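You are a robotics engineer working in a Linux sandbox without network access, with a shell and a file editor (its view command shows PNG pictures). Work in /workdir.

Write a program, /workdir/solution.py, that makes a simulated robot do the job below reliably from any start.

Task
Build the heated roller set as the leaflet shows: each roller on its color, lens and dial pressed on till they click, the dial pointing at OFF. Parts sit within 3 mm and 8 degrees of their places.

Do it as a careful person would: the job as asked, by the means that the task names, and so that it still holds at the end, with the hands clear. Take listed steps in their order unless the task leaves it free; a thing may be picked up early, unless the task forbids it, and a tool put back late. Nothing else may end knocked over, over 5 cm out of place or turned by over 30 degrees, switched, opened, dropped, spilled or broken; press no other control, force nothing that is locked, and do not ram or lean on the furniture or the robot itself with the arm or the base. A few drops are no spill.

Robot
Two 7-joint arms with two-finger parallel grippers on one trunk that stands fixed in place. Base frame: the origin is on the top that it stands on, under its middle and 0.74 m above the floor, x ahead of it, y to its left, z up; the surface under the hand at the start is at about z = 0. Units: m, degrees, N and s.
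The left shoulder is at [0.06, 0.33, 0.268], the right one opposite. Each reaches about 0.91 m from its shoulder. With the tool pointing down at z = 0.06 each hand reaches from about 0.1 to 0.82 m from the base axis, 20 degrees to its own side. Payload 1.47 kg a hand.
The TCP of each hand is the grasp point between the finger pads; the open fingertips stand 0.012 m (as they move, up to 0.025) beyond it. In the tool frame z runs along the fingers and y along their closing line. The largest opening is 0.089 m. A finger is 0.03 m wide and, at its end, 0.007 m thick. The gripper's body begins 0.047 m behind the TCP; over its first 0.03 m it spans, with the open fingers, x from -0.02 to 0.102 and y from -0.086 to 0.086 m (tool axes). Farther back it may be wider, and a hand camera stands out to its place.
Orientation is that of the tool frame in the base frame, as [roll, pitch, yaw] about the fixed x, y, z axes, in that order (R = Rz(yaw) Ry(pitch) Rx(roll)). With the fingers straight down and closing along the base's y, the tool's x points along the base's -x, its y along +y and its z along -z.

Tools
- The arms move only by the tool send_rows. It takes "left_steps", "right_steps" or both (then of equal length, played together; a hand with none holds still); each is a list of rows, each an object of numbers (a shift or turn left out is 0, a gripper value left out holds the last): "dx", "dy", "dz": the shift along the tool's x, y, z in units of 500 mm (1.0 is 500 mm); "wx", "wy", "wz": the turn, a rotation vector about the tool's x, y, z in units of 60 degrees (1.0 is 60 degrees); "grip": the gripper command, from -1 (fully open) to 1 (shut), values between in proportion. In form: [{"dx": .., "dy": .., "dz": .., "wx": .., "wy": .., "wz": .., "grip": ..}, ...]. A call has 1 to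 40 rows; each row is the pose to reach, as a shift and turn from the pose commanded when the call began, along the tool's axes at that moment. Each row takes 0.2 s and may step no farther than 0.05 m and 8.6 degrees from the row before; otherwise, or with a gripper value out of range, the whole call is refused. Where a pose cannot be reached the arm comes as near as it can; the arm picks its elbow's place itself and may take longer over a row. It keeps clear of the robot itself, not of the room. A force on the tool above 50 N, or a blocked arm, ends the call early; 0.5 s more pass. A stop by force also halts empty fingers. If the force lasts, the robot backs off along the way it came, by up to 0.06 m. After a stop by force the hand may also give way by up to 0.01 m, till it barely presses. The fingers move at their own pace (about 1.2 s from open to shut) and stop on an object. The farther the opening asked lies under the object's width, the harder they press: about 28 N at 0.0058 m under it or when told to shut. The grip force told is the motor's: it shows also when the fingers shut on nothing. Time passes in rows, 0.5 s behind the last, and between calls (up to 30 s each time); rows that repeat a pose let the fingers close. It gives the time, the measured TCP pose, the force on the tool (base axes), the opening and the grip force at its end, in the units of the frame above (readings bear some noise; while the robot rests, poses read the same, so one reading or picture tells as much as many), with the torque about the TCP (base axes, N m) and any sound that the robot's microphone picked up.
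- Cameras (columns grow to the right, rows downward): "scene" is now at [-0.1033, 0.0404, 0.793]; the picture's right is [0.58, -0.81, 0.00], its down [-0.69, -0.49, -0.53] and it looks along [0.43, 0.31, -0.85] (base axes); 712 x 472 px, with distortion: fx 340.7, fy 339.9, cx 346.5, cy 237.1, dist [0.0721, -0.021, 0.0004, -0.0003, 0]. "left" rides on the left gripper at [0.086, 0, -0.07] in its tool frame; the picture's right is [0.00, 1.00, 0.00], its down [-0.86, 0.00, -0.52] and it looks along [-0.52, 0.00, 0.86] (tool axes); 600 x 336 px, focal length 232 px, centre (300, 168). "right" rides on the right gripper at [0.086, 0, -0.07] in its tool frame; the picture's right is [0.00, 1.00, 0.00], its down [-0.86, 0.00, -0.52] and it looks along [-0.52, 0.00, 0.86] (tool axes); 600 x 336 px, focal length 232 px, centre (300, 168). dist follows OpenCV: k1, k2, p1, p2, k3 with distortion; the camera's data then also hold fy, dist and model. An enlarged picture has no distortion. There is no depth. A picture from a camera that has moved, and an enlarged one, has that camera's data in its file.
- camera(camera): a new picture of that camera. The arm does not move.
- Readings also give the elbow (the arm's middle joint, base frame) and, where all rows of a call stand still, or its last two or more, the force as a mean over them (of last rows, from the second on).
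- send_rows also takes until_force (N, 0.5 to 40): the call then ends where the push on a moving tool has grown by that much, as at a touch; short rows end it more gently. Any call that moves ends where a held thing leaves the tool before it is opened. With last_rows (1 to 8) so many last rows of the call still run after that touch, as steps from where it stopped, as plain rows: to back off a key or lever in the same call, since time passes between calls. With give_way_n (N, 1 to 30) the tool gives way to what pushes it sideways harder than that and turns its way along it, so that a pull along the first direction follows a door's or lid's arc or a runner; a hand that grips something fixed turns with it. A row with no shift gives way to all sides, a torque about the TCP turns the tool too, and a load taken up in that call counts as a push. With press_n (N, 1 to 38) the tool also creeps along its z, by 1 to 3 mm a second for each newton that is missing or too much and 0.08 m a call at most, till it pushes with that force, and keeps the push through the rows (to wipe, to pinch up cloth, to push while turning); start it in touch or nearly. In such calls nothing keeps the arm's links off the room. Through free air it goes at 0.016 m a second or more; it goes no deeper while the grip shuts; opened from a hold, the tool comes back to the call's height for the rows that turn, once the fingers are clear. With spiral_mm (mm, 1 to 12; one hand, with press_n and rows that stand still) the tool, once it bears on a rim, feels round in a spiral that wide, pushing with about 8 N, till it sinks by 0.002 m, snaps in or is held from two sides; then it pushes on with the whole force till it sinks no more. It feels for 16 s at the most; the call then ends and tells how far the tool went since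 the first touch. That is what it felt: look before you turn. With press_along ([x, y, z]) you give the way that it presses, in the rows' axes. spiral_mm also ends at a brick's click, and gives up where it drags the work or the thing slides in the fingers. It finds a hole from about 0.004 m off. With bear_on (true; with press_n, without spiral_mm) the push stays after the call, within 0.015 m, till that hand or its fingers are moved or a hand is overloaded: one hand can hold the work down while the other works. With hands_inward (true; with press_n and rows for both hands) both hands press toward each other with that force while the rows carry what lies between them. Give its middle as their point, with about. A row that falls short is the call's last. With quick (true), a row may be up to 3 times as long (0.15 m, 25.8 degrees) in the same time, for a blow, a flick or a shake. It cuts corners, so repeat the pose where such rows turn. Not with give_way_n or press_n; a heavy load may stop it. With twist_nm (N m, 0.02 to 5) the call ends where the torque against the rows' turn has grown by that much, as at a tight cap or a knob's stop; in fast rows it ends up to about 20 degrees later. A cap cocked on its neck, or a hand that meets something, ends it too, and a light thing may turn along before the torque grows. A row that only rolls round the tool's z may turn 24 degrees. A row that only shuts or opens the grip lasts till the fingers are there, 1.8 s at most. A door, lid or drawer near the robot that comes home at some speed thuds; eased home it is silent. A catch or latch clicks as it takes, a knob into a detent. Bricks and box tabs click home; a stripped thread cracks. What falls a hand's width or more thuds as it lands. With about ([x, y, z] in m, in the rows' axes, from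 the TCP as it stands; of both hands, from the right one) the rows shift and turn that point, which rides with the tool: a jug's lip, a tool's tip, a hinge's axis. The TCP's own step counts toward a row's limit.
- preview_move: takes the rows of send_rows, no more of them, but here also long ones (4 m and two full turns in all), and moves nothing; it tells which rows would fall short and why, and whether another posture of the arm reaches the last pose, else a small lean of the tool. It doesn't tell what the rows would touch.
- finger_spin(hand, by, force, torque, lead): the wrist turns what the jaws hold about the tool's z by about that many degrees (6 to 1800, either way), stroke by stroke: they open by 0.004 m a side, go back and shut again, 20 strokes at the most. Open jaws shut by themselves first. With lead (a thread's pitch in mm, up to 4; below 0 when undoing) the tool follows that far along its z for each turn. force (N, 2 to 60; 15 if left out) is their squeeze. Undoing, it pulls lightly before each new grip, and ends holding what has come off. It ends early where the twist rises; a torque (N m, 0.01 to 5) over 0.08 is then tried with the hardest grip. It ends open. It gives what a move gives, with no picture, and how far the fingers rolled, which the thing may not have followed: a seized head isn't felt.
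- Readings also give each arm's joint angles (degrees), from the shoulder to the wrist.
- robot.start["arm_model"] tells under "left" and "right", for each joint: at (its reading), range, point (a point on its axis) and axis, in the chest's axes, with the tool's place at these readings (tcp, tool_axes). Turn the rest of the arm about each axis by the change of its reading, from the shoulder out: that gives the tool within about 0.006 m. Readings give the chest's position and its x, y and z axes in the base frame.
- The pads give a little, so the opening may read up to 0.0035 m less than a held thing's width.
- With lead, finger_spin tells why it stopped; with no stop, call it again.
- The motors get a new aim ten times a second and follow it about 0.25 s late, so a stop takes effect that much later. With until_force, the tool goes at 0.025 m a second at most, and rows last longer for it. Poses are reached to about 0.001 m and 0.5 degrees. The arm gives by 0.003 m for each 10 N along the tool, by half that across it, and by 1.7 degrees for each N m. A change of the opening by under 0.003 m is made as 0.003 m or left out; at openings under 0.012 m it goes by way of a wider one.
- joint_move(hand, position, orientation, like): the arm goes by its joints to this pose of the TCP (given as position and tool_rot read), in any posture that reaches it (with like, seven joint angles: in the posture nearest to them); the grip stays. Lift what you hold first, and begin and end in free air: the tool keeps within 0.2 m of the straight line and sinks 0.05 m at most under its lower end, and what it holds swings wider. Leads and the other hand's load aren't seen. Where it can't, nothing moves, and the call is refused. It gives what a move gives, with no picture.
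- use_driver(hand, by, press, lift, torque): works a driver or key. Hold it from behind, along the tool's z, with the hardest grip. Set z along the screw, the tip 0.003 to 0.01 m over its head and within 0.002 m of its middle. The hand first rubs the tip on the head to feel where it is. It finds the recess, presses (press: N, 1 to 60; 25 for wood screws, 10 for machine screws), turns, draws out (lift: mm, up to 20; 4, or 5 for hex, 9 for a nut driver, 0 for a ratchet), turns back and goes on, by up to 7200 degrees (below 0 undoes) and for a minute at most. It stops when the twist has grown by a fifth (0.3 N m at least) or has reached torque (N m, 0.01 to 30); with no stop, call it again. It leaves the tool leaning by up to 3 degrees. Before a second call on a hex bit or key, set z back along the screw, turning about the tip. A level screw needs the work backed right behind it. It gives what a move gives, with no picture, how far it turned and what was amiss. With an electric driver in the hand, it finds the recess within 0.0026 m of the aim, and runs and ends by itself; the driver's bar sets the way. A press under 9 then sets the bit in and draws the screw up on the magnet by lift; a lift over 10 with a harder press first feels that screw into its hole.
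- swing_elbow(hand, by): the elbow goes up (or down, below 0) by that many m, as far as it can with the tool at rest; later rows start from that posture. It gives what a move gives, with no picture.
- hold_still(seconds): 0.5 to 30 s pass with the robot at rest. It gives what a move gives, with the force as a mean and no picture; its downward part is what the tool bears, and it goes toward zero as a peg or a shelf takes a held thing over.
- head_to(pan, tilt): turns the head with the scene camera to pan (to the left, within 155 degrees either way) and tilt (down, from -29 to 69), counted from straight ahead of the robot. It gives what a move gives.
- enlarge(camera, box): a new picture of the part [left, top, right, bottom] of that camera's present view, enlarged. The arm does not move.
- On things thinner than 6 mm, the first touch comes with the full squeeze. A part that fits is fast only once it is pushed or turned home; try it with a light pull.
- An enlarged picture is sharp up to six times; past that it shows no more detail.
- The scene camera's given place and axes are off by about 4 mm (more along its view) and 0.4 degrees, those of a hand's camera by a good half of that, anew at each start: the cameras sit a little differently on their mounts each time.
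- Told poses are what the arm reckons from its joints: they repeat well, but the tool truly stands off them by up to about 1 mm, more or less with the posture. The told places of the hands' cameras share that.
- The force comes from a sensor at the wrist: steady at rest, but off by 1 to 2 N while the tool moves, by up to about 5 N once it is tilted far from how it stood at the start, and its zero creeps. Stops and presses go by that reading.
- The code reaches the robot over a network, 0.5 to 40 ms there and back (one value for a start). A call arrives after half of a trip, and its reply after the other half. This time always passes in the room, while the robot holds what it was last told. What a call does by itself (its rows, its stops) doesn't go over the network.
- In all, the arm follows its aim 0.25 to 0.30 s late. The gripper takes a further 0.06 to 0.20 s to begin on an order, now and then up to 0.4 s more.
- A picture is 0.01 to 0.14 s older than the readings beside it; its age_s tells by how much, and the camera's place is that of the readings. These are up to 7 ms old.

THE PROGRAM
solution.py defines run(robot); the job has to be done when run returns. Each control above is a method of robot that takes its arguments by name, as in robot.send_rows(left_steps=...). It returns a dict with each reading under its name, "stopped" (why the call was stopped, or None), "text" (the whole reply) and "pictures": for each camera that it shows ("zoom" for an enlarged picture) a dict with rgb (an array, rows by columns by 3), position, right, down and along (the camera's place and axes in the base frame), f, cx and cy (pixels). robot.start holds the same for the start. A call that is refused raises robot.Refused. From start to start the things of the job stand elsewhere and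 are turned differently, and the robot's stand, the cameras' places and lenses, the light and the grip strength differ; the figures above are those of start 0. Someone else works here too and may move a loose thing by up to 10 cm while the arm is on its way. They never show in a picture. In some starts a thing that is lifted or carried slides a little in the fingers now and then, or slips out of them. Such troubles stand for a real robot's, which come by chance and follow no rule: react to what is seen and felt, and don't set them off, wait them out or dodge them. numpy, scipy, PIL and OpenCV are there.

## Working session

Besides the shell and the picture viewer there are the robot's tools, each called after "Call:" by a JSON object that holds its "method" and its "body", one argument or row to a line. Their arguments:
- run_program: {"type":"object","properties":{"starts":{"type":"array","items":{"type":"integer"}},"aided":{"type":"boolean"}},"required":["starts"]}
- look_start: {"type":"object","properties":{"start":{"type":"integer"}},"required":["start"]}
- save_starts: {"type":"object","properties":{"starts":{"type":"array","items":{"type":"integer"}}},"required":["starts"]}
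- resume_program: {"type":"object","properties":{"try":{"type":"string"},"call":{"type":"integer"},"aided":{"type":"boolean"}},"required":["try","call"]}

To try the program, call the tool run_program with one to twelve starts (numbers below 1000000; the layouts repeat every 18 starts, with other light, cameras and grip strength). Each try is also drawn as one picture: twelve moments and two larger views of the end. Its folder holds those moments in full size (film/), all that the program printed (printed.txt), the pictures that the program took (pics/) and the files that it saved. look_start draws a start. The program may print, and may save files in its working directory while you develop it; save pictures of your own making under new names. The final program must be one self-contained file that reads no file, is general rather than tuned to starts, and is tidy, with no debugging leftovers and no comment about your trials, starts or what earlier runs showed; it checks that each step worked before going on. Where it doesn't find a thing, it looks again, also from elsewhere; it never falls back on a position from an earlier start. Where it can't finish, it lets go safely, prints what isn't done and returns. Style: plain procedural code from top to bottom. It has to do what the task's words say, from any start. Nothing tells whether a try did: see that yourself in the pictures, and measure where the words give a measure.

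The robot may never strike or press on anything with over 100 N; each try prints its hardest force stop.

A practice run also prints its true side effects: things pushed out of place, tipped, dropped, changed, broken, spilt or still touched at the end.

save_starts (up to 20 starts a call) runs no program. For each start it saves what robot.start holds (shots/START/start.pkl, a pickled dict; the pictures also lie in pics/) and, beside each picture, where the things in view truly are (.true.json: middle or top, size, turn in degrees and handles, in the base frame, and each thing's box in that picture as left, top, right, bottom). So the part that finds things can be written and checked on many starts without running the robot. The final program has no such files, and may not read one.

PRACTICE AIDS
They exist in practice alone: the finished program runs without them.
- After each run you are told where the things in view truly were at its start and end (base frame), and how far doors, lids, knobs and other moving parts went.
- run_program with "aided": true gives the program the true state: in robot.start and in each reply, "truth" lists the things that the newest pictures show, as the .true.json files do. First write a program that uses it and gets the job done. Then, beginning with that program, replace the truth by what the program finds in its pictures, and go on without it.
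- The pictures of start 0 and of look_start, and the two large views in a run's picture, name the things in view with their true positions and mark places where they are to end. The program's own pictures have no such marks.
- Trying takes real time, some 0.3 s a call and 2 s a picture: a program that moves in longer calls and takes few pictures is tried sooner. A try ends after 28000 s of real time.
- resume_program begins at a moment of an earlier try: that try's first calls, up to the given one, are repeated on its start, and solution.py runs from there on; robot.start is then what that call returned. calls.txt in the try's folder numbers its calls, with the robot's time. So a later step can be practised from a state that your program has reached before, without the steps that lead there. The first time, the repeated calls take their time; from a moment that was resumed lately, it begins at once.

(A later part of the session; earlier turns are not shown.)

```bash
cd /workdir && cat src/20_robot.py src/30_move.py
```

```text
# ---------------------------------------------------------------------------
# The robot's shape and kinematics
# ---------------------------------------------------------------------------

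SIDE = {"left": 1, "right": -1}
SHOULDER = {hand: np.array([0.06, 0.33 * SIDE[hand], 0.268]) for hand in HANDS}
JOINT_LOW = np.array([-175, -116, -175, -3, -175, -95, -175.0])
JOINT_HIGH = np.array([175, 118, 175, 181, 175, 178, 175.0])
JOINT_LEVER = np.array([0.7, 0.7, 0.5, 0.55, 0.25, 0.3, 0.12])
WIDEST = 0.0889

# Joints, tool and links with all joints at zero, measured from the shoulder.
JOINT_POINTS = np.array([[0, 0, 0], [0, 0, 0], [0, 0, 0.293], [0.0525, 0, 0.293], [-0.025, 0, 0.6355],
                         [-0.025, 0, 0.6355], [-0.101, 0, 0.7325]])
TOOL_AT_ZERO = shift(-0.101, 0, 0.8823) @ turn("z", 180)
PEDESTAL = [rod((0, 0, -0.25), (0, 0, -0.1), 0.05), rod((0, 0, -0.1), (0, 0, 0), 0.058), drum(0.065, (-0.268, -0.255))]
LINKS = {
    2: [rod((0, 0.015, 0), (0, -0.08, 0), 0.05), rod((0, -0.08, 0), (0, -0.08, 0.115), 0.048),
        rod((0, -0.08, 0.115), (0, 0, 0.125), 0.045), rod((0, 0, 0.125), (0, 0, 0.2), 0.045)],
    3: [rod((0, 0, 0.2), (0.0525, -0.005, 0.293), 0.05), rod((0.0525, 0, 0.293), (0.0525, 0.07, 0.293), 0.045)],
    4: [rod((0.0525, 0.07, 0.293), (-0.025, 0.07, 0.385), 0.043), rod((-0.025, 0.07, 0.385), (-0.025, 0, 0.39), 0.043),
        rod((-0.025, 0, 0.39), (-0.025, 0, 0.46), 0.043)],
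    5: [rod((-0.025, 0, 0.46), (-0.025, 0, 0.52), 0.042), rod((-0.02, 0.03, 0.55), (-0.025, 0.055, 0.6355), 0.04)],
    6: [rod((-0.025, 0, 0.6355), (-0.101, 0, 0.63), 0.042), rod((-0.101, 0, 0.63), (-0.101, 0, 0.7), 0.04)],
}
LINK_BALLS = {link: probes(solids) for link, solids in LINKS.items()}
LINK_PACKS = {link: packed(solids) for link, solids in LINKS.items()}
MAST = [drum(0.047, (0, 0.052)), drum(0.037, (0.05, 0.09)), block((-0.105, 0.075), (-0.028, 0.028), (0.088, 0.114)),
        block((-0.105, -0.03), (-0.042, 0.042), (0.088, 0.114)), rod((0, 0, 0.11), (-0.055, 0, 0.34), 0.024),
        rod((-0.055, 0, 0.34), (-0.14, 0, 0.74), 0.024), rod((-0.12, -0.04, 0.79), (-0.12, 0.04, 0.79), 0.08)]


def fingertip(opening):
    """How far the fingertips stand beyond the TCP at this opening."""
    return np.sqrt(0.055 ** 2 - (opening / 2 - 0.009) ** 2) - 0.031


def finger_solids(opening):
    tip, solids = fingertip(opening), []
    for side in (1, -1):
        y = side * (opening / 2 + np.array([0, 0.007, 0.0065, 0.012]))
        knuckle = (0, side * (0.041 + 0.4 * opening), tip - 0.076)
        solids += [block((-0.016, 0.016), y[:2], (tip - 0.011, tip)),
                   block((-0.0095, 0.0095), y[[2, 2]], (tip - 0.036, tip - 0.016), skin=0.0065),
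                   rod((0, y[3], tip - 0.046), knuckle, 0.013), rod(knuckle, (0, side * 0.04, -0.09), 0.012)]
    return solids


PALM = [block((-0.004, 0.004), (-0.024, 0.024), (-0.125, -0.075), skin=0.03), rod((0, 0, -0.14), (0, 0, -0.165), 0.046),
        rod((0.089, 0, -0.078), (0.095, 0, -0.088), 0.019), rod((0.035, 0, -0.122), (0.09, 0, -0.085), 0.009),
        block((-0.047, -0.04), (-0.009, 0.009), (-0.11, -0.09), skin=0.012)]


def link_frames(hand, q):
    """For each posture: the frames of the pedestal (0) and the links (1 to 6), and the tool's pose (7)."""
    q = np.atleast_2d(q)
    frames = [pose(np.tile(SHOULDER[hand], (len(q), 1)))]
    for j, point in enumerate(JOINT_POINTS):
        step = turn("y", q[:, j]) if j % 2 else turn("z", -SIDE[hand] * q[:, j])
        step[:, :3, 3] = point - step[:, :3, :3] @ point
        frames.append(frames[-1] @ step)
    return frames[:7] + [frames[7] @ TOOL_AT_ZERO]


def postures(hand, tools, rolls=np.arange(-165, 166, 6.0)):
    """Joint angles that reach each tool pose: four for each angle of the last joint, NaN where there are none."""
    sense = -SIDE[hand]
    upper, fore = JOINT_POINTS[3], JOINT_POINTS[4] - JOINT_POINTS[3]
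    frame6 = (tools @ inv(TOOL_AT_ZERO))[:, None] @ shift(*JOINT_POINTS[6]) @ turn("z", -sense * rolls)
    wrist = apply(frame6, [JOINT_POINTS[5] - JOINT_POINTS[6]])[..., 0, :] - SHOULDER[hand]
    d = np.einsum("...ji,...j->...i", frame6[..., :3, :3], wrist)
    found = []
    with np.errstate(invalid="ignore"):
        bend = np.arccos((np.sum(d * d, -1) - upper @ upper - fore @ fore) / (2 * norm(upper) * norm(fore)))
        q4 = np.degrees(bend + np.arctan2(upper[0], upper[2]) - np.arctan2(fore[0], fore[2]))
        arm = turn("y", -q4)[..., :3, :3] @ upper + fore
        for branch in (1, -1):
            q6 = np.degrees(branch * np.arccos(arm[..., 2] / np.hypot(d[..., 0], d[..., 2]))
                            - np.arctan2(d[..., 0], d[..., 2]))
            d5 = (turn("y", q6)[..., :3, :3] @ d[..., None])[..., 0] * np.sign(arm[..., :1])
            q5 = -np.degrees(np.arctan2(d5[..., 1], d5[..., 0]))
            R = frame6 @ turn("y", -q6) @ turn("z", -q5) @ turn("y", -q4)
            for flip in (1, -1):
                q1 = np.degrees(np.arctan2(flip * R[..., 1, 2], flip * R[..., 0, 2]))
                q3 = np.degrees(np.arctan2(flip * R[..., 2, 1], -flip * R[..., 2, 0]))
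                found.append(np.stack([sense * q1, flip * lean_of(R), sense * q3, q4, sense * q5, wrap(q6),
                                       rolls + 0 * q4], -1))
    q = np.concatenate(found, 1)
    q[~well_defined(q)] = np.nan
    return q


def well_defined(q):
    """Inside the joints' ranges, and off the postures in which two joints line up."""
    inside = np.all((q > JOINT_LOW + 5) & (q < JOINT_HIGH - 5), -1)
    return inside & (np.abs(q[..., 1]) > 8) & (np.abs(q[..., 5]) > 10) & (q[..., 3] > 35)


def arm_solids(hand):
    frames = link_frames(hand, joints(hand))
    solids = moved(frames[0][0], PEDESTAL) + moved(tool(hand), PALM + finger_solids(now[hand + "_opening"]))
    return solids + [solid for link in LINKS for solid in moved(frames[link][0], LINKS[link])]


def arm_clearance(hand, q, pack, hand_balls):
    """How far the links stay from the obstacles, and the whole arm from itself; the hand's own room isn't counted."""
    frames = link_frames(hand, q)
    base = packed(moved(pose(SHOULDER[hand]), PEDESTAL))
    around = [clearance(frames[link], LINK_BALLS[link], pack) for link in LINKS]
    within = []
    for link, balls, others in ((5, LINK_BALLS[5], (2,)), (6, LINK_BALLS[6], (2,)), (7, hand_balls, (2, 3, 4, 5))):
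        within.append(clearance(frames[link], balls, base))
        within += [clearance(inv(frames[k]) @ frames[link], balls, LINK_PACKS[k]) + 0.01 * (k == 5) for k in others]
    return np.minimum(np.min(around, 0) - 0.005, np.min(within, 0) + 0.008)


# ---------------------------------------------------------------------------
# Moving
# ---------------------------------------------------------------------------

TABLE = block((-2, 2), (-2, 2), (-1, 0))
TRAVEL_FLOOR = block((-2, 2), (-2, 2), (-1, 0.055))
dice = np.random.default_rng(0)


def note(reply):
    now.update({key: value for key, value in reply.items() if key.startswith(HANDS)})
    for part in parts:
        if part["hand"]:
            part["T"] = tool(part["hand"]) @ part["in_hand"]
    return reply


def call(name, **arguments):
    return note(getattr(now["robot"], name)(**arguments))


def tool(hand):
    return pose(now[hand + "_position"], Rotation.from_euler("xyz", now[hand + "_tool_rot"], degrees=True).as_matrix())


def joints(hand):
    return np.array(now[hand + "_joint angles"], float)


def obstacles(hand, without=()):
    """All that this hand must not touch, apart from the table and its own arm."""
    solids = [solid for group in room.values() for solid in group] + arm_solids(OTHER[hand])
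    for part in parts:
        if part["T"] is not None and part["hand"] != hand and not any(part is other for other in without):
            solids += moved(part["T"], SOLIDS[part["kind"]])
    return solids


def hand_balls(hand):
    load = [solid for part in parts if part["hand"] == hand for solid in moved(part["in_hand"], SOLIDS[part["kind"]])]
    return probes(PALM + finger_solids(now[hand + "_opening"]) + load)


def effort(a, b):
    """A measure of how long the way between two postures takes."""
    step = np.abs(a - b)
    return step.max(-1) + 0.2 * step[..., :6].sum(-1)


def strain(q):
    """A price for postures that leave the arm little room to make corrections."""
    near_end = np.maximum(25 - np.minimum(q - JOINT_LOW, JOINT_HIGH - q), 0).sum(-1)
    lined_up = np.maximum((16, 55, 30) - np.abs(q[..., [1, 3, 5]]), 0).sum(-1)
    return 4 * near_end + 3 * lined_up + 0.4 * np.abs(q[..., [2, 4]]).sum(-1)


def reach(hand, tools, hovers, balls, without=(), margin=0.001, start=None):
    """The price of reaching each tool pose straight from its hover pose (inf if there is no way),
    and the best posture to hover in."""
    solids = obstacles(hand, without)
    pack, pack_with_table = packed(solids), packed(solids + [TABLE])
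    start = joints(hand) if start is None else start
    price, best = np.full(len(tools), np.inf), np.full((len(tools), 7), np.nan)
    hand_room = np.where(apply(tools, balls[:, :3])[..., 2].min(1) > 0.0005, 1.0, -1.0)
    for share in (0, 0.1, 0.25, 0.5, 0.75, 1):
        left = hand_room > margin
        between = tools[left] + share * (hovers[left] - tools[left])
        hand_room[left] = np.minimum(hand_room[left], clearance(between, balls, pack))
    left = np.nonzero(hand_room > margin)[0]
    low, high = postures(hand, tools[left]), postures(hand, hovers[left])
    k, j = np.nonzero(np.abs(low - high).max(-1) < 50)
    if len(k):
        low, high, k = low[k, j], high[k, j], left[k]
        arm_room = np.minimum(*[arm_clearance(hand, q, pack_with_table, balls) for q in (low, high)])
        cost = 0.5 * effort(high, start) + strain(low) + strain(high) / 2
        cost += 8000 * np.maximum(0.03 - arm_room, 0) + 30000 * np.maximum(0.008 - hand_room[k], 0)
        for i in np.argsort(-cost):
            if arm_room[i] > 0.01:
                price[k[i]], best[k[i]] = cost[i], high[i]
    return price, best


def route(hand, goals):
    """Postures that lead, by straight moves of the joints, from the present one to one of the goals."""
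    pack, balls = packed(obstacles(hand) + [TRAVEL_FLOOR]), hand_balls(hand)
    ends = np.vstack([joints(hand), goals])

    def room_at(q):
        return np.minimum(arm_clearance(hand, q, pack, balls), clearance(link_frames(hand, q)[7], balls, pack))

    def free(q):
        away = np.maximum(np.abs(q[:, None] - ends).max(-1) - 15, 0)
        return room_at(q) >= np.minimum((room_at_ends - 0.003 + 0.0003 * away).min(1), margin)

    def passable(a, b):
        share = np.linspace(0, 1, int(np.radians(np.abs(b - a)) @ JOINT_LEVER / 0.03) + 3)[:, None]
        q = a + share * (b - a)
        p = link_frames(hand, q)[7][:, :3, 3]
        direct = norm(p - p[0] - share * (p[-1] - p[0]), axis=1).max() < 0.18
        return direct and p[:, 2].min() > min(p[0, 2], p[-1, 2]) - 0.04 and free(q[::4]).all() and free(q).all()

    room_at_ends = room_at(ends)
    for count, margin in ((0, 0.02), (200, 0.02), (400, 0.014), (900, 0.008)):
        between = ends[0] + (ends[dice.integers(1, len(ends), count)] - ends[0]) * dice.uniform(-0.3, 1.3, (count, 1)).clip(0, 1)
        nodes = between + dice.normal(size=(count, 7)) * dice.choice((12, 25, 50), (count, 1))
        nodes = nodes[well_defined(nodes)]
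        nodes = np.vstack([ends, nodes[free(nodes)] if len(nodes) else nodes])
        cost = effort(nodes[:, None], nodes) + 50
        cost[1:len(ends)] = 0
        tried = set()
        for _ in range(len(ends) + count):
            total, before = dijkstra(cost, indices=0, return_predecessors=True)
            path = [1 + np.argmin(total[1:len(ends)])]
            if np.isinf(total[path[0]]):
                break
            while path[0]:
                path.insert(0, before[path[0]])
            for a, b in zip(path, path[1:]):
                if (a, b) not in tried and not passable(nodes[a], nodes[b]):
                    cost[a, b] = cost[b, a] = 0
                    break
                tried.add((a, b))
            else:
                return nodes[path[1:]]
    raise Trouble(f"the {hand} arm found no free way")


def travel(hand, goals):
    """Take the arm through free air to one of these postures."""
    goals = np.atleast_2d(goals)
    for _ in range(6):
        path = route(hand, goals)
        for count, q in enumerate(path, 1):
            T = link_frames(hand, q)[7][0]
            angles = Rotation.from_matrix(T[:3, :3]).as_euler("xyz", degrees=True)
            try:
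                reply = call("joint_move", hand=hand, position=T[:3, 3].tolist(), orientation=angles.tolist(), like=q.tolist())
            except now["robot"].Refused:
                goals = goals[np.any(goals != q, 1) | (len(goals) == 1)]
                break
            if reply["stopped"]:
                raise Trouble(f"the {hand} arm was stopped on its way: {reply['stopped']}")
            if count == len(path):
                return
            if np.abs(joints(hand) - q).max() > 8:
                break
    raise Trouble(f"the {hand} arm did not follow its way")


def rows_between(start, goal, step=0.04, opening=None):
    change = inv(start) @ goal
    move, spin = change[:3, 3], Rotation.from_matrix(change[:3, :3]).as_rotvec(degrees=True)
    count = int(min(40, max(1, np.ceil(norm(move) / step), np.ceil(norm(spin) / 8))))
    whole = np.concatenate([move / 0.5, spin / 60])
    rows = [dict(zip(("dx", "dy", "dz", "wx", "wy", "wz"), (whole * k / count).tolist())) for k in range(1, count + 1)]
    return rows if opening is None else [dict(row, grip=grip_for(opening)) for row in rows]


def grip_for(opening):
    return float(np.clip(1 - 2 * opening / WIDEST, -1, 1))


def slide(hand, goal, step=0.04, opening=None, **options):
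    """Move the tool in a straight line."""
    return call("send_rows", **{hand + "_steps": rows_between(tool(hand), goal, step, opening)}, **options)


def set_opening(hand, opening):
    return call("send_rows", **{hand + "_steps": [{"grip": grip_for(opening)}]})
```

```bash
cd /workdir && cat src/40_see.py && cat dev/lib.py dev/pfit.py
```

```text
# ---------------------------------------------------------------------------
# Pictures, and fitting models to them
# ---------------------------------------------------------------------------

NOMINAL_MOUNT = shift(0.086, 0, -0.07) @ turn("y", -31.16) @ turn("z", 90)
HAND_PICTURE = np.array([600, 336])
HAND_FOCUS = 232.3


def make_view(shot, T):
    """A picture with its camera's pose and its colour gradients."""
    rgb = cv2.GaussianBlur(shot["rgb"].astype(np.float32), (0, 0), 0.8)
    gx, gy = cv2.Sobel(rgb, -1, 1, 0) / 8, cv2.Sobel(rgb, -1, 0, 1) / 8
    tensor = np.dstack([(gx * gx).sum(2), (gx * gy).sum(2), (gy * gy).sum(2)])
    grain = np.sqrt(np.percentile(tensor[::4, ::4, 0] + tensor[::4, ::4, 2], 40))
    return {"rgb": rgb, "tensor": tensor, "faint": 0.8 + 1.5 * grain, "T": T, "f": shot["f"],
            "centre": np.array([shot["cx"], shot["cy"]]) - 0.5, "solids": [], "maps": {}}


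def project(view, points):
    """The pixel of each point; points behind the camera land far outside the picture."""
    c = (points - view["T"][:3, 3]) @ view["T"][:3, :3]
    uv = c[..., :2] / np.maximum(c[..., 2:], 0.01) * view["f"] + view["centre"]
    return np.where(c[..., 2:] > 0.01, uv, -1e4)


def at_height(view, uv, z):
    """Where the rays through these pixels meet the level plane at z."""
    xy = (np.asarray(uv, float) - view["centre"]) / view["f"]
    rays = np.concatenate([xy, np.ones_like(xy[..., :1])], -1) @ view["T"][:3, :3].T
    return view["T"][:3, 3] + rays * (z - view["T"][2, 3]) / np.minimum(rays[..., 2:], -1e-6)


def in_picture(view, uv, border=3):
    height, width = view["rgb"].shape[:2]
    return (uv[..., 0] > border) & (uv[..., 0] < width - 1 - border) & (uv[..., 1] > border) & (uv[..., 1] < height - 1 - border)


def pixel_size(view, points):
    return np.maximum((points - view["T"][:3, 3]) @ view["T"][:3, 2], 0.01) / view["f"]


def sample(image, uv):
    """The image's values at these pixels; zero outside it."""
    count = uv.size // 2
    grid = np.resize(uv.astype(np.float32), (count // 2048 + 1, 2048, 2))
    values = cv2.remap(image, grid, None, cv2.INTER_LINEAR)
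    return values.reshape((-1,) + image.shape[2:])[:count].reshape(uv.shape[:-1] + image.shape[2:])


def hidden(view, points, solids, margin):
    """Which of the points lie behind one of the solids, or within the margin of doing so."""
    if not len(points) or not solids:
        return np.zeros(len(points), bool)
    eye, pack, middle = view["T"][:3, 3], packed(solids), points.mean(0)
    spread = norm(points - middle, axis=1).max()
    near = distances(np.linspace(middle, eye, 30), pack).min(1) < spread + 0.015
    length = norm(eye - points, axis=1)
    steps = np.concatenate([[0, 0.001, 0.002, 0.004, 0.007], np.arange(0.011, length.max(), 0.008)])
    way = points + np.minimum(steps[:, None] / length, 1 - 0.04 / length)[..., None] * (eye - points)
    depth = distances(way.reshape(-1, 3), pack, near).reshape(-1, len(steps), len(points))
    return np.any(depth.min(1) < np.minimum(depth[:, 0], margin) - 0.0004, 0)


def outline(model, T, view, spacing=6):
    """Points and directions, in the model's frame, along those of its edges that the view shows."""
    points, directions = [np.zeros((0, 3))], [np.zeros((0, 3))]
    for piece in model["pieces"]:
        uv = project(view, apply(T, piece))
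        if uv.min() > -1e4:
            order = cv2.convexHull(uv.astype(np.float32), returnPoints=False)[:, 0]
            order = np.append(order, order[0])
            way = np.append(0, np.cumsum(norm(np.diff(uv[order], axis=0), axis=1)))
            at = (np.arange(int(way[-1] / spacing) + 3) + 0.5) / (int(way[-1] / spacing) + 3) * way[-1]
            k = np.clip(np.searchsorted(way, at) - 1, 0, len(order) - 2)
            side = piece[order[k + 1]] - piece[order[k]]
            points.append(piece[order[k]] + side * ((at - way[k]) / np.maximum(way[k + 1] - way[k], 1e-9))[:, None])
            directions.append(unit(side))
    points, directions = np.vstack(points), np.vstack(directions)
    keep = np.nonzero(in_picture(view, project(view, apply(T, points))))[0]
    keep = keep[::len(keep) // 700 + 1]
    keep = keep[~hidden(view, apply(T, points[keep]), moved(T, model["solids"]), 0)]
    others = [solid for owner, solids in view["solids"] if owner is not view.get("subject") for solid in solids]
    keep = keep[~hidden(view, apply(T, points[keep]), others, 0.002)]
    return points[keep], directions[keep]


def edge_normals(view, T, points, directions):
    uv = project(view, apply(T, points))
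    along = unit(project(view, apply(T, points + 0.001 * directions)) - uv)
    return uv, along[..., ::-1] * (1, -1)


def edge_score(view, poses, points, directions, slack):
    """For each pose, the sum over the points of how well an edge runs their way within `slack` metres."""
    blur = int(np.clip(round(0.6 * slack / np.median(pixel_size(view, poses[:, :3, 3]))), 1, 12))
    if blur not in view["maps"]:
        xx, xy, yy = np.moveaxis(view["tensor"], 2, 0)
        field = np.dstack([xx - yy, 2 * xy]) / (xx + yy + (2 * view["faint"]) ** 2)[..., None]
        view["maps"][blur] = cv2.GaussianBlur(field, (0, 0), blur) * max(1, 0.6 * blur)
    uv, n = edge_normals(view, poses, points, directions)
    field = sample(view["maps"][blur], uv)
    return np.clip(field[..., 0] * (n[..., 0] ** 2 - n[..., 1] ** 2) + field[..., 1] * 2 * n[..., 0] * n[..., 1], -0.3, 1).sum(-1)


def nearest_edges(view, uv, normals, reach_px):
    """How far along its normal each point's likeliest edge lies (pixels), and how much it is to be trusted."""
    steps = np.arange(-np.ceil(reach_px.max()) - 1, np.ceil(reach_px.max()) + 1.1, 0.5)
    xx, xy, yy = np.moveaxis(sample(view["tensor"], uv[:, None] + steps[:, None] * normals[:, None]), 2, 0)
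    nx, ny = normals[:, :1], normals[:, 1:]
    across = xx * nx * nx + 2 * xy * nx * ny + yy * ny * ny
    strength = np.sqrt(np.maximum(across - 3 * (xx + yy - across), 0))
    before, here, after = strength[:, :-2], strength[:, 1:-1], strength[:, 2:]
    peak = (here >= before) & (here > after) & (here > view["faint"])
    merit = peak * np.sqrt(here) * np.exp(-2 * (steps[1:-1] / reach_px[:, None]) ** 2)
    rows, k = np.arange(len(uv)), merit.argmax(1)
    a, b, c = before[rows, k], here[rows, k], after[rows, k]
    offset = steps[1:-1][k] + 0.25 * (a - c) / np.minimum(a - 2 * b + c, -1e-6)
    return offset, peak[rows, k] * b / (b + 4 * view["faint"])


def refine(model, T, views, frame, spread, reach_m=0.002):
    """Pull the model's edges onto those in the views. `spread` tells how far T may be off along and about
    the axes of `frame` (metres, degrees). Gives the pose and the share of the model's edges that were found."""
    spread = np.concatenate([spread[:3], np.radians(spread[3:])])
    total, change = np.zeros(6), np.eye(4)
    for count, share in enumerate((1, 1, 0.6, 0.6, 0.35, 0.35, 0.2, 0.2)):
        if count in (0, 4):
            outlines = [outline(model, T, view) for view in views]
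        pivot = change @ frame
        system, push, found, expected = np.diag(spread ** -2.0), -total / spread ** 2, 0, 0
        for view, (points, directions) in zip(views, outlines):
            if len(points):
                uv, normals = edge_normals(view, T, points, directions)
                world = apply(T, points)
                size = pixel_size(view, world)
                reach_px = np.clip(share * reach_m / size, 2.5, 25)
                offset, trust = nearest_edges(view, uv, normals, reach_px)
                slope = np.stack([np.sum((project(view, world + 1e-5 * axis) - uv) * normals, 1) / 1e-5
                                  for axis in pivot[:3, :3].T], 1)
                jacobian = np.hstack([slope, np.cross(apply(inv(pivot), world), slope)])
                weight = trust / (1 + (3 * offset / reach_px) ** 2) ** 2 * 60 / (len(points) + 60)
                system += jacobian.T @ (weight[:, None] * jacobian)
                push += jacobian.T @ (weight * offset)
                found += np.sum((trust > 0) & (np.abs(offset) < 0.8 + 0.00012 / size))
                expected += len(points)
        step = np.linalg.solve(system, push)
        total += step
        move = pivot @ pose(step[:3], Rotation.from_rotvec(step[3:]).as_matrix()) @ inv(pivot)
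        T, change = move @ T, move @ change
    return T, found / (expected + 10)


def grid(*axes):
    return [axis.ravel() for axis in np.meshgrid(*axes, indexing="ij")]


def around(limit, step):
    return np.arange(-round(limit / step), round(limit / step) + 1) * step


def finger_model(openings):
    """The edges of the fingers that a hand's camera sees against the room."""
    pieces = []
    for opening, side in zip(*grid(openings, (1, -1))):
        tip, half = fingertip(opening), opening / 2 + 0.00009
        lines = [((-0.011, half, tip), (0.011, half, tip)), ((-0.01458, half, tip - 0.005), (-0.01458, half, tip - 0.034)),
                 ((0.01611, half + 0.00687, tip - 0.004), (0.01611, half + 0.00687, tip - 0.011)),
                 ((0.0155, half + 0.003, tip - 0.00055), (0.0155, half + 0.0055, tip - 0.00055))]
        pieces += [np.array(line) * (1, side, 1) for line in lines]
    return {"pieces": pieces, "solids": []}


def mount_from_fingers(shots, openings):
    """Where the camera really sits on its hand, from pictures of the fingers."""
    model, views = finger_model(openings), [make_view(shot, NOMINAL_MOUNT) for shot in shots]
    for view in views:
        darkest = cv2.erode(view["rgb"].mean(2), np.ones((9, 9)))
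        view["tensor"] *= (darkest < 2 * np.percentile(darkest, 10) + 15)[..., None]
        view["faint"] *= 3
    poses = shift(*grid(*[around(0.007, 0.0007)] * 3))
    score = sum(edge_score(view, poses, *outline(model, np.eye(4), view, 12), 0.0007) for view in views)
    fits = [refine(model, poses[k], views, poses[k] @ NOMINAL_MOUNT, (0.003,) * 3 + (0.2,) * 3, 0.001)
            for k in np.argsort(-score)[:4]]
    T, support = max(fits, key=lambda fit: fit[1])
    return inv(T) @ NOMINAL_MOUNT, support


import time,glob,pickle,re,sys,json
for _f in sorted(glob.glob('src/[0-8]*.py')): exec(compile(open(_f).read(),_f,'exec'))
np.set_printoptions(precision=3,suppress=True,linewidth=170)
def twist(T): return np.r_[T[:3,3]*1e3,Rotation.from_matrix(T[:3,:3]).as_rotvec(degrees=True)]
def draw(view,model,T,im=None,col=None):
    im=view['rgb'].clip(0,255).astype(np.uint8).copy() if im is None else im
    P,D=outline(model,T,view)
    if len(P):
        uv,n=edge_normals(view,T,P,D); off,tr=nearest_edges(view,uv,n,np.full(len(P),2.5))
        for p,o,t in zip(uv,off,tr): cv2.circle(im,tuple(np.round(p*16).astype(int)),16,col or ((0,255,0) if t>0 and abs(o)<1 else (255,0,0)),-1,cv2.LINE_AA,4)
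    return im
def sheet(ims,cols=3,f='pics/a.png'):
    H=max(i.shape[0] for i in ims);W=max(i.shape[1] for i in ims)
    ims=[np.pad(i,((0,H-i.shape[0]),(0,W-i.shape[1]),(0,0))) for i in ims]
    while len(ims)%cols: ims.append(ims[0]*0)
    cv2.imwrite(f,np.vstack([np.hstack(ims[r:r+cols]) for r in range(0,len(ims),cols)])[:,:,::-1])
def old_mount(L,hand):
    F=[(S[h+'_opening'],c) for t,h,S,c in L if t=='finger' and h==hand]; shots=[]
    for k,(o,c) in enumerate(F):
        c=dict(c); r=c['rgb']
        if k==0: c['rgb']=r[:,:420]
        elif k==1: c['rgb']=r[:,180:]; c['cx']-=180
        else: c['rgb']=r[:,60:540]; c['cx']-=60
        shots.append(c)
    return mount_from_fingers(shots,(F[0][0],F[2][0]))
def load_views(d,tags):
    L=pickle.load(open(d+'/log.pkl','rb')); M={h:old_mount(L,h)[0] for h in HANDS}; out=[]
    for t,h,S,c in L:
        if t in tags:
            now.update(S); v=make_view(c,tool(h)@M[h]); v['solids']=[('arm',arm_solids(h))]; v['tool']=tool(h); v['tag']=t
            v['told']=pose(c['position'],np.array([c['right'],c['down'],c['along']]).T)@inv(NOMINAL_MOUNT)@M[h]; out.append(v)
    return out
def ortho(views,T,hx,hy,res):
    X,Y=np.meshgrid(np.arange(-hx,hx,res),np.arange(hy,-hy,-res)); P=apply(T,np.stack([X,Y,0*X],-1).reshape(-1,3)).reshape(X.shape+(3,))
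    im=np.zeros(X.shape+(3,),np.float32)
    for v in views:
        uv=project(v,P); m=in_picture(v,uv,0); im[m]=sample(v['rgb'],uv)[m]
    return im.clip(0,255).astype(np.uint8)
exec(open('dev/lib.py').read())
from scipy.optimize import least_squares
def rings(profile,x=0,y=0,stretch=(0,0)):
    a=np.radians(np.add.outer((0,90,180,270),np.linspace(0,90,13)))
    circle=np.stack([np.cos(a),np.sin(a)],-1); corners=np.sign(circle[:,6:7])*stretch+(x,y)
    return np.vstack([np.column_stack([(corners+r*circle).reshape(-1,2),np.full(a.size,z)]) for r,z in profile])/1000
def B(x,y,z,c=0): return block(np.array(x)/1e3,np.array(y)/1e3,np.array(z)/1e3,c/1e3)
def Dm(r,z,x=0,y=0): return drum(r/1e3,np.array(z)/1e3,x/1e3,y/1e3)
def heater(p):
    posts=[(p['pitch']*k,p['yc']+s*p['row']) for k in range(-2,3) for s in(-1,1)]
    P=[rings([(p['cr'],p['h'])],0,0,(p['a']-p['cr'],p['b']-p['cr'])),rings([(0,p['hp'])],0,p['yp'],(p['pa'],p['pb'])),
       rings([(p['wr'],p['h'])],p['wx'],p['wy']),rings([(p['hr'],p['h'])],p['hx'],p['hy']),rings([(p['sr'],p['h']),(p['sr'],p['sh']-p['sc']),(p['st'],p['sh'])],p['sx'],p['sy']),rings([(p['st'],p['sh'])],p['sx'],p['sy'])]
    P+=[rings([(p['r'],p['hp']),(p['r'],p['ht']-p['tl']),(p['rt'],p['ht'])],x,y) for x,y in posts]+[rings([(p['rt'],p['ht'])],x,y) for x,y in posts]
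    S=[B((-p['a'],p['a']),(-p['b'],p['b']),(0,p['h']),p['cr']),B((-p['pa'],p['pa']),(p['yp']-p['pb'],p['yp']+p['pb']),(p['h'],p['hp']))]+[Dm(p['r'],(p['hp'],p['ht']),x,y) for x,y in posts]
    return dict(pieces=P,solids=S)
def deck(p):
    P=[rings([(p['cr'],0),(p['cr'],p['t'])],0,0,(p['a']-p['cr'],p['b']-p['cr'])),rings([(1,p['t']),(1,p['h']-1),(0,p['h'])],0,0,(p['fa']-1,p['fb']-1))]
    for k,n in zip(range(-2,3),'LLMSS'):
        for s in(-1,1): P+=[rings([(p[n],p['t'])],s*p['pitch']*k,s*p['row']),rings([(p['ri'],p['t'])],s*p['pitch']*k,s*p['row'])]
    return dict(pieces=P,solids=[B((-p['a'],p['a']),(-p['b'],p['b']),(0,p['t']),p['cr']),B((-p['fa'],p['fa']),(-p['fb'],p['fb']),(0,p['h']))])
def cover(p):
    e=p['e'];c=p['c']
    P=[rings([(e,p['h']),(e,p['H']-e),(e*.707,p['H']-e*.293),(0,p['H'])],0,0,(p['ha']-e,p['hb']-e)),rings([(c,0),(c,p['h']-c),(c*.707,p['h']-c*.293),(0,p['h'])],0,0,(p['a']-c,p['b']-c))]
    return dict(pieces=P,solids=[B((-p['a'],p['a']),(-p['b'],p['b']),(0,p['h'])),B((-p['ha'],p['ha']),(-p['hb'],p['hb']),(0,p['H']))])
def roller(p):
    R=p['R'];H=p['H']
    return dict(pieces=[rings([(p['dot'],H)]),rings([(R-p['c'],H)]),rings([(R,H-p['ft']),(R,H-p['c']),(R-p['c'],H)]),rings([(p['rb'],p['fb']+1),(p['rb'],H-p['ft']-1)]),rings([(R,0),(R,p['fb'])])],solids=[Dm(p['rb'],(0,H)),Dm(R,(0,p['fb'])),Dm(R,(H-p['ft'],H))])
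def tub(p):
    R=p['R'];H=p['H']
    return dict(pieces=[rings([(R-p['c'],H)]),rings([(R,H-p['ft']),(R,H-p['c']),(R-p['c'],H)]),rings([(p['rb']-p['cb'],0),(p['rb'],p['cb']),(p['rb'],H-p['ft'])])],solids=[Dm(p['rb'],(0,H)),Dm(R,(H-p['ft'],H))])
def dial(p):
    R=p['R'];H=p['H']
    return dict(pieces=[rings([(R-p['c'],H)]),rings([(p['rb'],0),(R,H-p['c']),(R-p['c'],H)]),rings([(0,H+p['dz'])],0,(p['m0']+p['m1'])/2,(p['mw'],(p['m1']-p['m0'])/2))],solids=[Dm(R,(0,H))])
def lens(p):
    return dict(pieces=[rings([(p['R'],p['s']),(p['R'],p['H']-p['c']),(p['rt'],p['H'])]),rings([(p['r0'],0),(p['r'],p['c0']),(p['r'],p['s'])])],solids=[Dm(p['R'],(p['s'],p['H'])),Dm(p['r'],(0,p['s']))])
def pfit(build,p,fixed,T0,groups,psig,reaches=(2.5,2,1.2,.8,.5,.4,.3),key='T',gs=0.5):
    names=[k for k in p if k not in fixed]; n=len(names); G=len(groups)
    z=np.zeros(n+6+3*G); base=np.array([p[k] for k in names],float)
    def un(z):
        q=dict(p); q.update(zip(names,base+z[:n])); 
        T=pose(T0[:3,3]+z[n:n+3]/1e3,Rotation.from_rotvec(z[n+3:n+6],degrees=True).as_matrix()@T0[:3,:3])
        return q,T,[shift(*z[n+6+3*g:n+9+3*g]/1e3)@T for g in range(G)]
    for g in groups:
        for v in g: v['T']=v[key]
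    for reach in reaches:
        q,T,Ts=un(z); m=build(q); obs=[]
        for g,vs in enumerate(groups):
            for v in vs:
                for k,pc in enumerate(m['pieces']):
                    P,D=outline(dict(pieces=[pc],solids=m['solids']),Ts[g],v,8)
                    if len(P)<1: continue
                    uv,nn=edge_normals(v,Ts[g],P,D); sz=pixel_size(v,apply(Ts[g],P)); rp=np.clip(reach/1e3/sz,2,25)
                    off,tr=nearest_edges(v,uv,nn,rp); ok=tr>0
                    pu=project(v,apply(Ts[g],pc)); nn=nn*np.sign(np.sum((uv-pu.mean(0))*nn,1))[:,None]; 
                    e=uv+off[:,None]*edge_normals(v,Ts[g],P,D)[1]
                    idx=np.argmax(pu@nn.T,0)
                    if ok.any(): obs.append((g,v,k,idx[ok],nn[ok],e[ok],(np.sqrt(tr)/(1+(3*off/rp)**2))[ok],sz[ok]))
        def res(z):
            q,T,Ts=un(z); m=build(q)
            r=[np.sum((project(v,apply(Ts[g],m['pieces'][k][idx]))-e)*nn,1)*w for g,v,k,idx,nn,e,w,sz in obs]
            return np.concatenate(r+[z[:n]/2,z[n:n+6]/psig,z[n+6:]/gs*3])
        r0=res(z); J=np.array([(res(z+1e-3*e)-r0)/1e-3 for e in np.eye(len(z))]).T
        z=z-np.linalg.solve(J.T@J,J.T@r0)
    q,T,Ts=un(z); sd=np.sqrt(np.diag(np.linalg.inv(J.T@J)))
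    print(build.__name__,{k:round(float(v),2) for k,v in q.items()},'rms',round(float(np.sqrt(np.mean(r0**2))),2)); print(' pose',T[:3,3]*1e3,round(float(yaw_of(T)),2),round(float(lean_of(T)),2),'offs',z[n+6:].reshape(-1,3).round(2).tolist())
    return build(q),Ts
def grouped(V):
    G=[]
    for v in V:
        if not G or gap(G[-1][0]['tool'],v['tool'])[0]>0.002: G.append([])
        G[-1].append(v)
    return G
```

```bash
cd /workdir && cat dev/t18.py dev/e_common.py dev/e_geo.py dev/e_survey.py dev/u.py dev/show.py dev/mont.py; ls runs/014_start0 runs/014_start0/pics | head -20; ls shots/0 shots/0/pics; cat shots/0/pics/*scene.true.json | head -80
```

```text
exec(open('dev/pfit.py').read())
for s in (0,18):
  for key in ('T','told'):
    G=grouped(load_views(f'runs/014_start{s}',['heater']))
    p=dict(pitch=40,yc=26,row=28,cr=12,h=40,a=118,b=86,hp=44,yp=26,pa=107,pb=53,wr=17,wx=-76,wy=-58,hr=4.3,hx=0,hy=-58,sr=3,sh=50,sc=1.5,st=2,sx=70,sy=-58,r=6,ht=100,tl=8,rt=3.5)
    m,Ts=pfit(heater,p,[],flat_pose(0.383,0.262,0,-90.4),G,np.array([5,5,.01,.01,.01,3]),key=key)
sheet([draw(G[g][k],m,Ts[g]) for g,k in [(0,0),(1,0),(2,0),(3,0),(3,4),(3,5),(4,4),(4,5),(0,4)]])
import pickle,time
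SOLIDS={}
MOUNT=pose((0.086,0,-0.07),np.array([[0,1,0],[-0.8557,0,-0.5175],[-0.5175,0,0.8557]]).T)
LOG=[]
def shot(h,box=None,tag=''):
    r=now['robot'].camera(camera=h) if box is None else now['robot'].enlarge(camera=h,box=[int(b) for b in box])
    LOG.append((tag,h,{k:v for k,v in now.items() if k!='robot'},list(r['pictures'].values())[0]))
def zoom_at(h,P,k,tag):
    c=apply(inv(tool(h)@MOUNT),[P])[0]; u,v=c[:2]/c[2]*232.3+(300,168)
    w,hh=round(300/k),round(168/k); u=int(np.clip(u,w,600-w)); v=int(np.clip(v,hh,336-hh))
    shot(h,[u-w,v-hh,u+w,v+hh],tag)
def fingers():
    for g in (-1,0.3):
        call('send_rows',left_steps=[{'grip':g}],right_steps=[{'grip':g}])
        for h in HANDS:
            for u in ([195,405] if g<0 else [300]): shot(h,[u-100,184,u+100,296],'finger')
def look(h,P,dist,yaws,lean,off=10):
    # camera at dist from P, ray leaning `lean` from vertical, camera on the side `yaw`
    cams=flat_pose(*P,np.array(yaws,float))@turn('y',lean)@shift(z=dist)@turn('y',off)@turn('x',180)@turn('z',90)
    tools=cams@inv(MOUNT)
    pr,q=reach(h,tools,tools,hand_balls(h),margin=0.015)
    if np.isinf(pr.min()): print('no view',P,yaws,lean); return False
    try: travel(h,q[np.argmin(pr)])
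    except Trouble as e: print(e); return False
    call('hold_still',seconds=0.5); print('look',np.round(P,2),yaws[np.argmin(pr)],round(pr.min()),joints(h)); return True
def tiles(h,tag,k):
    w,hh=600//k,336//k
    for i in range(k):
        for j in range(k):
            if not (j==k-1 and k>2 and i==k//2): shot(h,[i*w,j*hh,i*w+w,j*hh+hh],tag)
def run(robot):
    now["robot"]=robot; note(robot.start)
    fingers()
    call('send_rows',left_steps=[{'grip':-1}],right_steps=[{'grip':-1}])
    room['mast']=MAST; room['wall']=[block((-2,2),(0.665,2),(-1,2))]
    lf=lambda x,y:moved(shift(x,y,0)@turn('y',25),[block((0,0.1),(-0.22,0.22),(-0.02,0.31))])
    room['low']=[block((0.1,1),(-1,1),(0,0.07)),block((0.29,0.48),(0.13,0.65),(0,0.105))]+lf(0.52,0.35)+lf(0.48,-0.27)
    travel('right',np.array([-10,-40,0,125,0,85,-60.]))
    h='left'
    for yaw,lean in [(180,25),(90,35),(-90,35),(-150,50),(0,5)]:
        if look(h,(0.383,0.262,0.06),0.21,[yaw,yaw+15,yaw-15],lean,off=5): shot(h,tag='heater'); tiles(h,'heater',3)
    for name,P,views in [('cover',(0.407,0.513,0.06),[(180,30),(-100,30),(-140,50),(90,10)]),('deck',(0.139,0.467,0.01),[(0,25),(30,45),(60,10),(-20,55)])]:
        for yaw,lean in views:
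            if look(h,P,0.23,[yaw,yaw+15,yaw-15],lean,off=5): shot(h,tag=name); tiles(h,name,2); zoom_at(h,P,4,name)
    for name,P in [('tub',(0.21,0.246,0.02)),('small',(0.266,0.205,0.035)),('dial',(0.247,0.092,0.01)),('lens',(0.215,-0.006,0.007)),('medium',(0.309,-0.015,0.035)),('large',(0.381,-0.015,0.035))]:
        for yaws,lean in [([0,45,90,135,180,-45,-90,-135],10),([-90,-70,-110,-45],55),([0,20,-20,45,180],50)]:
            if look(h,P,0.21,yaws,lean,off=0): zoom_at(h,P,4 if name in('small','medium','large') else 6,name)
    pickle.dump(LOG,open('log.pkl','wb'))
def run(robot):
    now["robot"]=robot; note(robot.start)
    for h in HANDS: LOG.append(('start',h,{k:v for k,v in now.items() if k!='robot'},robot.start['pictures'][h]))
    fingers()
    room['mast']=MAST; room['wall']=[block((-2,2),(0.51,2),(-1,2))]; room['low']=[block((0.15,1),(-1,1),(0,0.2)),block((0.5,1),(-1,1),(0,0.27))]
    travel('right',np.array([-10,-40,0,125,0,85,-60.]))
    for P,yaws in [((0.33,0.36,0),[80,90,100,-80,-90,-100]),((0.33,0.17,0),[80,90,100,-80,-90,-100]),((0.33,-0.03,0),[80,90,100,-80,-90,-100]),((0.2,0.3,0),[0,15,-15])]:
        if look('left',P,0.45,yaws,0 if len(yaws)>3 else 20,off=8): shot('left',tag='survey')
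    pickle.dump(LOG,open('log.pkl','wb'))
import json,pickle,glob,sys,os
import numpy as np, cv2
from scipy.spatial.transform import Rotation as Rot
np.set_printoptions(precision=4,suppress=True,linewidth=170)
def load(f):
    f=f.replace('.png','')
    c={k:(np.array(v,float) if isinstance(v,list) else v) for k,v in json.load(open(f+'.json')).items()}
    c['rgb']=cv2.imread(f+'.png')[:,:,::-1].copy(); return c
def proj(c,P):
    d=np.array(P,float)-c['position']; z=d@c['along']
    x,y=(d@c['right'])/z,(d@c['down'])/z
    if 'dist' in c:
        k1,k2,p1,p2,k3=c['dist']; r=x*x+y*y; g=1+k1*r+k2*r*r+k3*r**3
        x,y=x*g+2*p1*x*y+p2*(r+2*x*x), y*g+p1*(r+2*y*y)+2*p2*x*y
    return np.stack([c['cx']+c['f']*x, c['cy']+c.get('fy',c['f'])*y],-1)
def ray(c,uv):
    uv=np.array(uv,float)
    x,y=(uv[...,0]-c['cx'])/c['f'],(uv[...,1]-c['cy'])/c.get('fy',c['f'])
    if 'dist' in c:
        k1,k2,p1,p2,k3=c['dist']; x0,y0=x,y
        for _ in range(8):
            r=x*x+y*y; g=1+k1*r+k2*r*r+k3*r**3; x,y=x0/g,y0/g
    return x[...,None]*c['right']+y[...,None]*c['down']+c['along']
def onz(c,uv,z):
    d=ray(c,uv); return c['position']+d*((z-c['position'][2])/d[...,2])[...,None]
def tri(obs):
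    A=np.zeros((3,3));b=np.zeros(3)
    for c,uv in obs:
        d=ray(c,uv);d/=np.linalg.norm(d);M=np.eye(3)-np.outer(d,d);A+=M;b+=M@c['position']
    return np.linalg.solve(A,b)
def ortho(c,x0,x1,y0,y1,z,res):
    xs=np.arange(x1,x0,-res);ys=np.arange(y1,y0,-res)
    X,Y=np.meshgrid(xs,ys,indexing='ij'); P=np.stack([X,Y,X*0+z],-1)
    uv=proj(c,P).astype(np.float32); uv[(P-c['position'])@c['along']<0.02]=-9
    return cv2.remap(c['rgb'],uv[...,0],uv[...,1],cv2.INTER_LINEAR)
def save(f,rgb): cv2.imwrite(f,np.ascontiguousarray(rgb[:,:,::-1]))
def things(s):
    T={}
    for c in ['scene','left','right']:
        for t in json.load(open(f'shots/{s}/pics/000_{c}.true.json'))['things']:
            T[(t['name'],tuple(t['centre']))]=t
    return [T[k] for k in sorted(T)]
import pickle,numpy as np,cv2,sys
L=pickle.load(open(sys.argv[1],'rb')); cols=int(sys.argv[2]); idx=[int(a) for a in sys.argv[3:]]
if not idx: print([(i,l[0]) for i,l in enumerate(L)]); sys.exit()
ims=[]
for i in idx:
    im=np.zeros((336,600,3),np.uint8); r=L[i][3]['rgb'][:336,:600]; im[:r.shape[0],:r.shape[1]]=r; cv2.putText(im,str(i),(3,14),0,0.5,(255,255,0),1); ims.append(im)
while len(ims)%cols: ims.append(ims[0]*0)
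cv2.imwrite('pics/a.png',np.vstack([np.hstack(ims[r:r+cols]) for r in range(0,len(ims),cols)])[:,:,::-1])
import cv2,sys,glob,numpy as np
out=sys.argv[1]; cols=int(sys.argv[2]); fs=sys.argv[3:]
ims=[cv2.imread(f) for f in fs]
H=max(i.shape[0] for i in ims); W=max(i.shape[1] for i in ims)
rows=(len(ims)+cols-1)//cols
can=np.zeros((rows*H,cols*W,3),np.uint8)
for k,i in enumerate(ims):
    y,x=k//cols*H,k%cols*W
    can[y:y+i.shape[0],x:x+i.shape[1]]=i
    cv2.putText(can,fs[k].split('/')[-1][:-4],(x+3,y+14),0,0.5,(0,255,255),1)
cv2.imwrite(out,can)
runs/014_start0:
calls.txt
film
film.png
log.pkl
pics
printed.txt
solution.py

runs/014_start0/pics:
000_left.json
000_left.png
000_right.json
000_right.png
000_scene.json
000_scene.png
002_zoom.json
002_zoom.png
003_zoom.json
003_zoom.png
shots/0:
pics
start.pkl

shots/0/pics:
000_left.json
000_left.png
000_left.true.json
000_right.json
000_right.png
000_right.true.json
000_scene.json
000_scene.png
000_scene.true.json
{"time_s": 0.0, "things": [{"name": "roller heater", "centre": [0.383, 0.262, 0.05], "size": [0.236, 0.172, 0.1], "yaw": -90.0, "tilt": 0, "foot_top_z": [0.0, 0.1], "box": [331, 179, 437, 273]}, {"name": "roller deck", "centre": [0.139, 0.467, 0.017], "size": [0.212, 0.104, 0.026], "yaw": -176.0, "tilt": 2, "foot_top_z": [0.0, 0.034], "box": [224, 267, 255, 296]}, {"name": "large roller", "centre": [0.381, -0.015, 0.031], "size": [0.035, 0.035, 0.062], "yaw": -90.0, "tilt": 0, "foot_top_z": [0.0, 0.062], "box": [468, 266, 492, 290]}, {"name": "large roller", "centre": [0.565, 0.073, 0.031], "size": [0.035, 0.035, 0.062], "yaw": -96.0, "tilt": 0, "foot_top_z": [0.0, 0.062], "box": [467, 200, 488, 224]}, {"name": "medium roller", "centre": [0.309, -0.015, 0.031], "size": [0.029, 0.029, 0.062], "yaw": -90.0, "tilt":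 0, "foot_top_z": [0.0, 0.062], "box": [457, 291, 478, 313]}, {"name": "small roller", "centre": [0.453, 0.109, 0.031], "size": [0.023, 0.023, 0.062], "yaw": -90.0, "tilt": 0, "foot_top_z": [0.0, 0.062], "box": [439, 224, 454, 243]}, {"name": "small roller", "centre": [0.309, 0.047, 0.031], "size": [0.023, 0.023, 0.062], "yaw": -90.0, "tilt": 0, "foot_top_z": [0.0, 0.062], "box": [435, 277, 451, 297]}, {"name": "small roller", "centre": [0.381, 0.109, 0.031], "size": [0.023, 0.023, 0.062], "yaw": -90.0, "tilt": 0, "foot_top_z": [0.0, 0.062], "box": [427, 243, 441, 262]}, {"name": "small roller", "centre": [0.266, 0.205, 0.031], "size": [0.023, 0.023, 0.062], "yaw": -64.0, "tilt": 0, "foot_top_z": [0.0, 0.062], "box": [372, 256, 383, 276]}, {"name": "medium roller", "centre": [0.329, 0.108, 0.031], "size": [0.029, 0.029, 0.062], "yaw": 94.0, "tilt": 0, "foot_top_z": [0.0, 0.062], "box": [416, 257, 432, 278]}, {"name": "large roller", "centre": [0.475, 0.051, 0.031], "size": [0.035, 0.035, 0.062], "yaw": -87.0, "tilt": 0, "foot_top_z": [0.0, 0.062], "box": [461, 227, 482, 248]}, {"name": "large roller", "centre": [0.42, 0.036, 0.031], "size": [0.035, 0.035, 0.062], "yaw": -89.0, "tilt": 0, "foot_top_z": [0.0, 0.062], "box": [457, 244, 478, 268]}, {"name": "pin tub", "centre": [0.21, 0.246, 0.018], "size": [0.033, 0.033, 0.035], "yaw": 66.0, "tilt": 0, "foot_top_z": [0.0, 0.035], "box": [344, 267, 358, 284]}, {"name": "roller cover", "centre": [0.407, 0.513, 0.05], "size": [0.22, 0.112, 0.099], "yaw": -92.0, "tilt": 0, "foot_top_z": [0.0, 0.099], "box": [295, 139, 356, 213]}, {"name": "heat dial", "centre": [0.247, 0.092, 0.009], "size": [0.028, 0.028, 0.017], "yaw": 108.0, "tilt": 0, "foot_top_z": [0.0, 0.017], "box": [405, 293, 418, 307]}, {"name": "lamp lens", "centre":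 [0.215, -0.006, 0.007], "size": [0.014, 0.014, 0.02], "yaw": 56.0, "tilt": 90, "foot_top_z": [0.0, 0.014], "box": [439, 330, 447, 340]}]}
```

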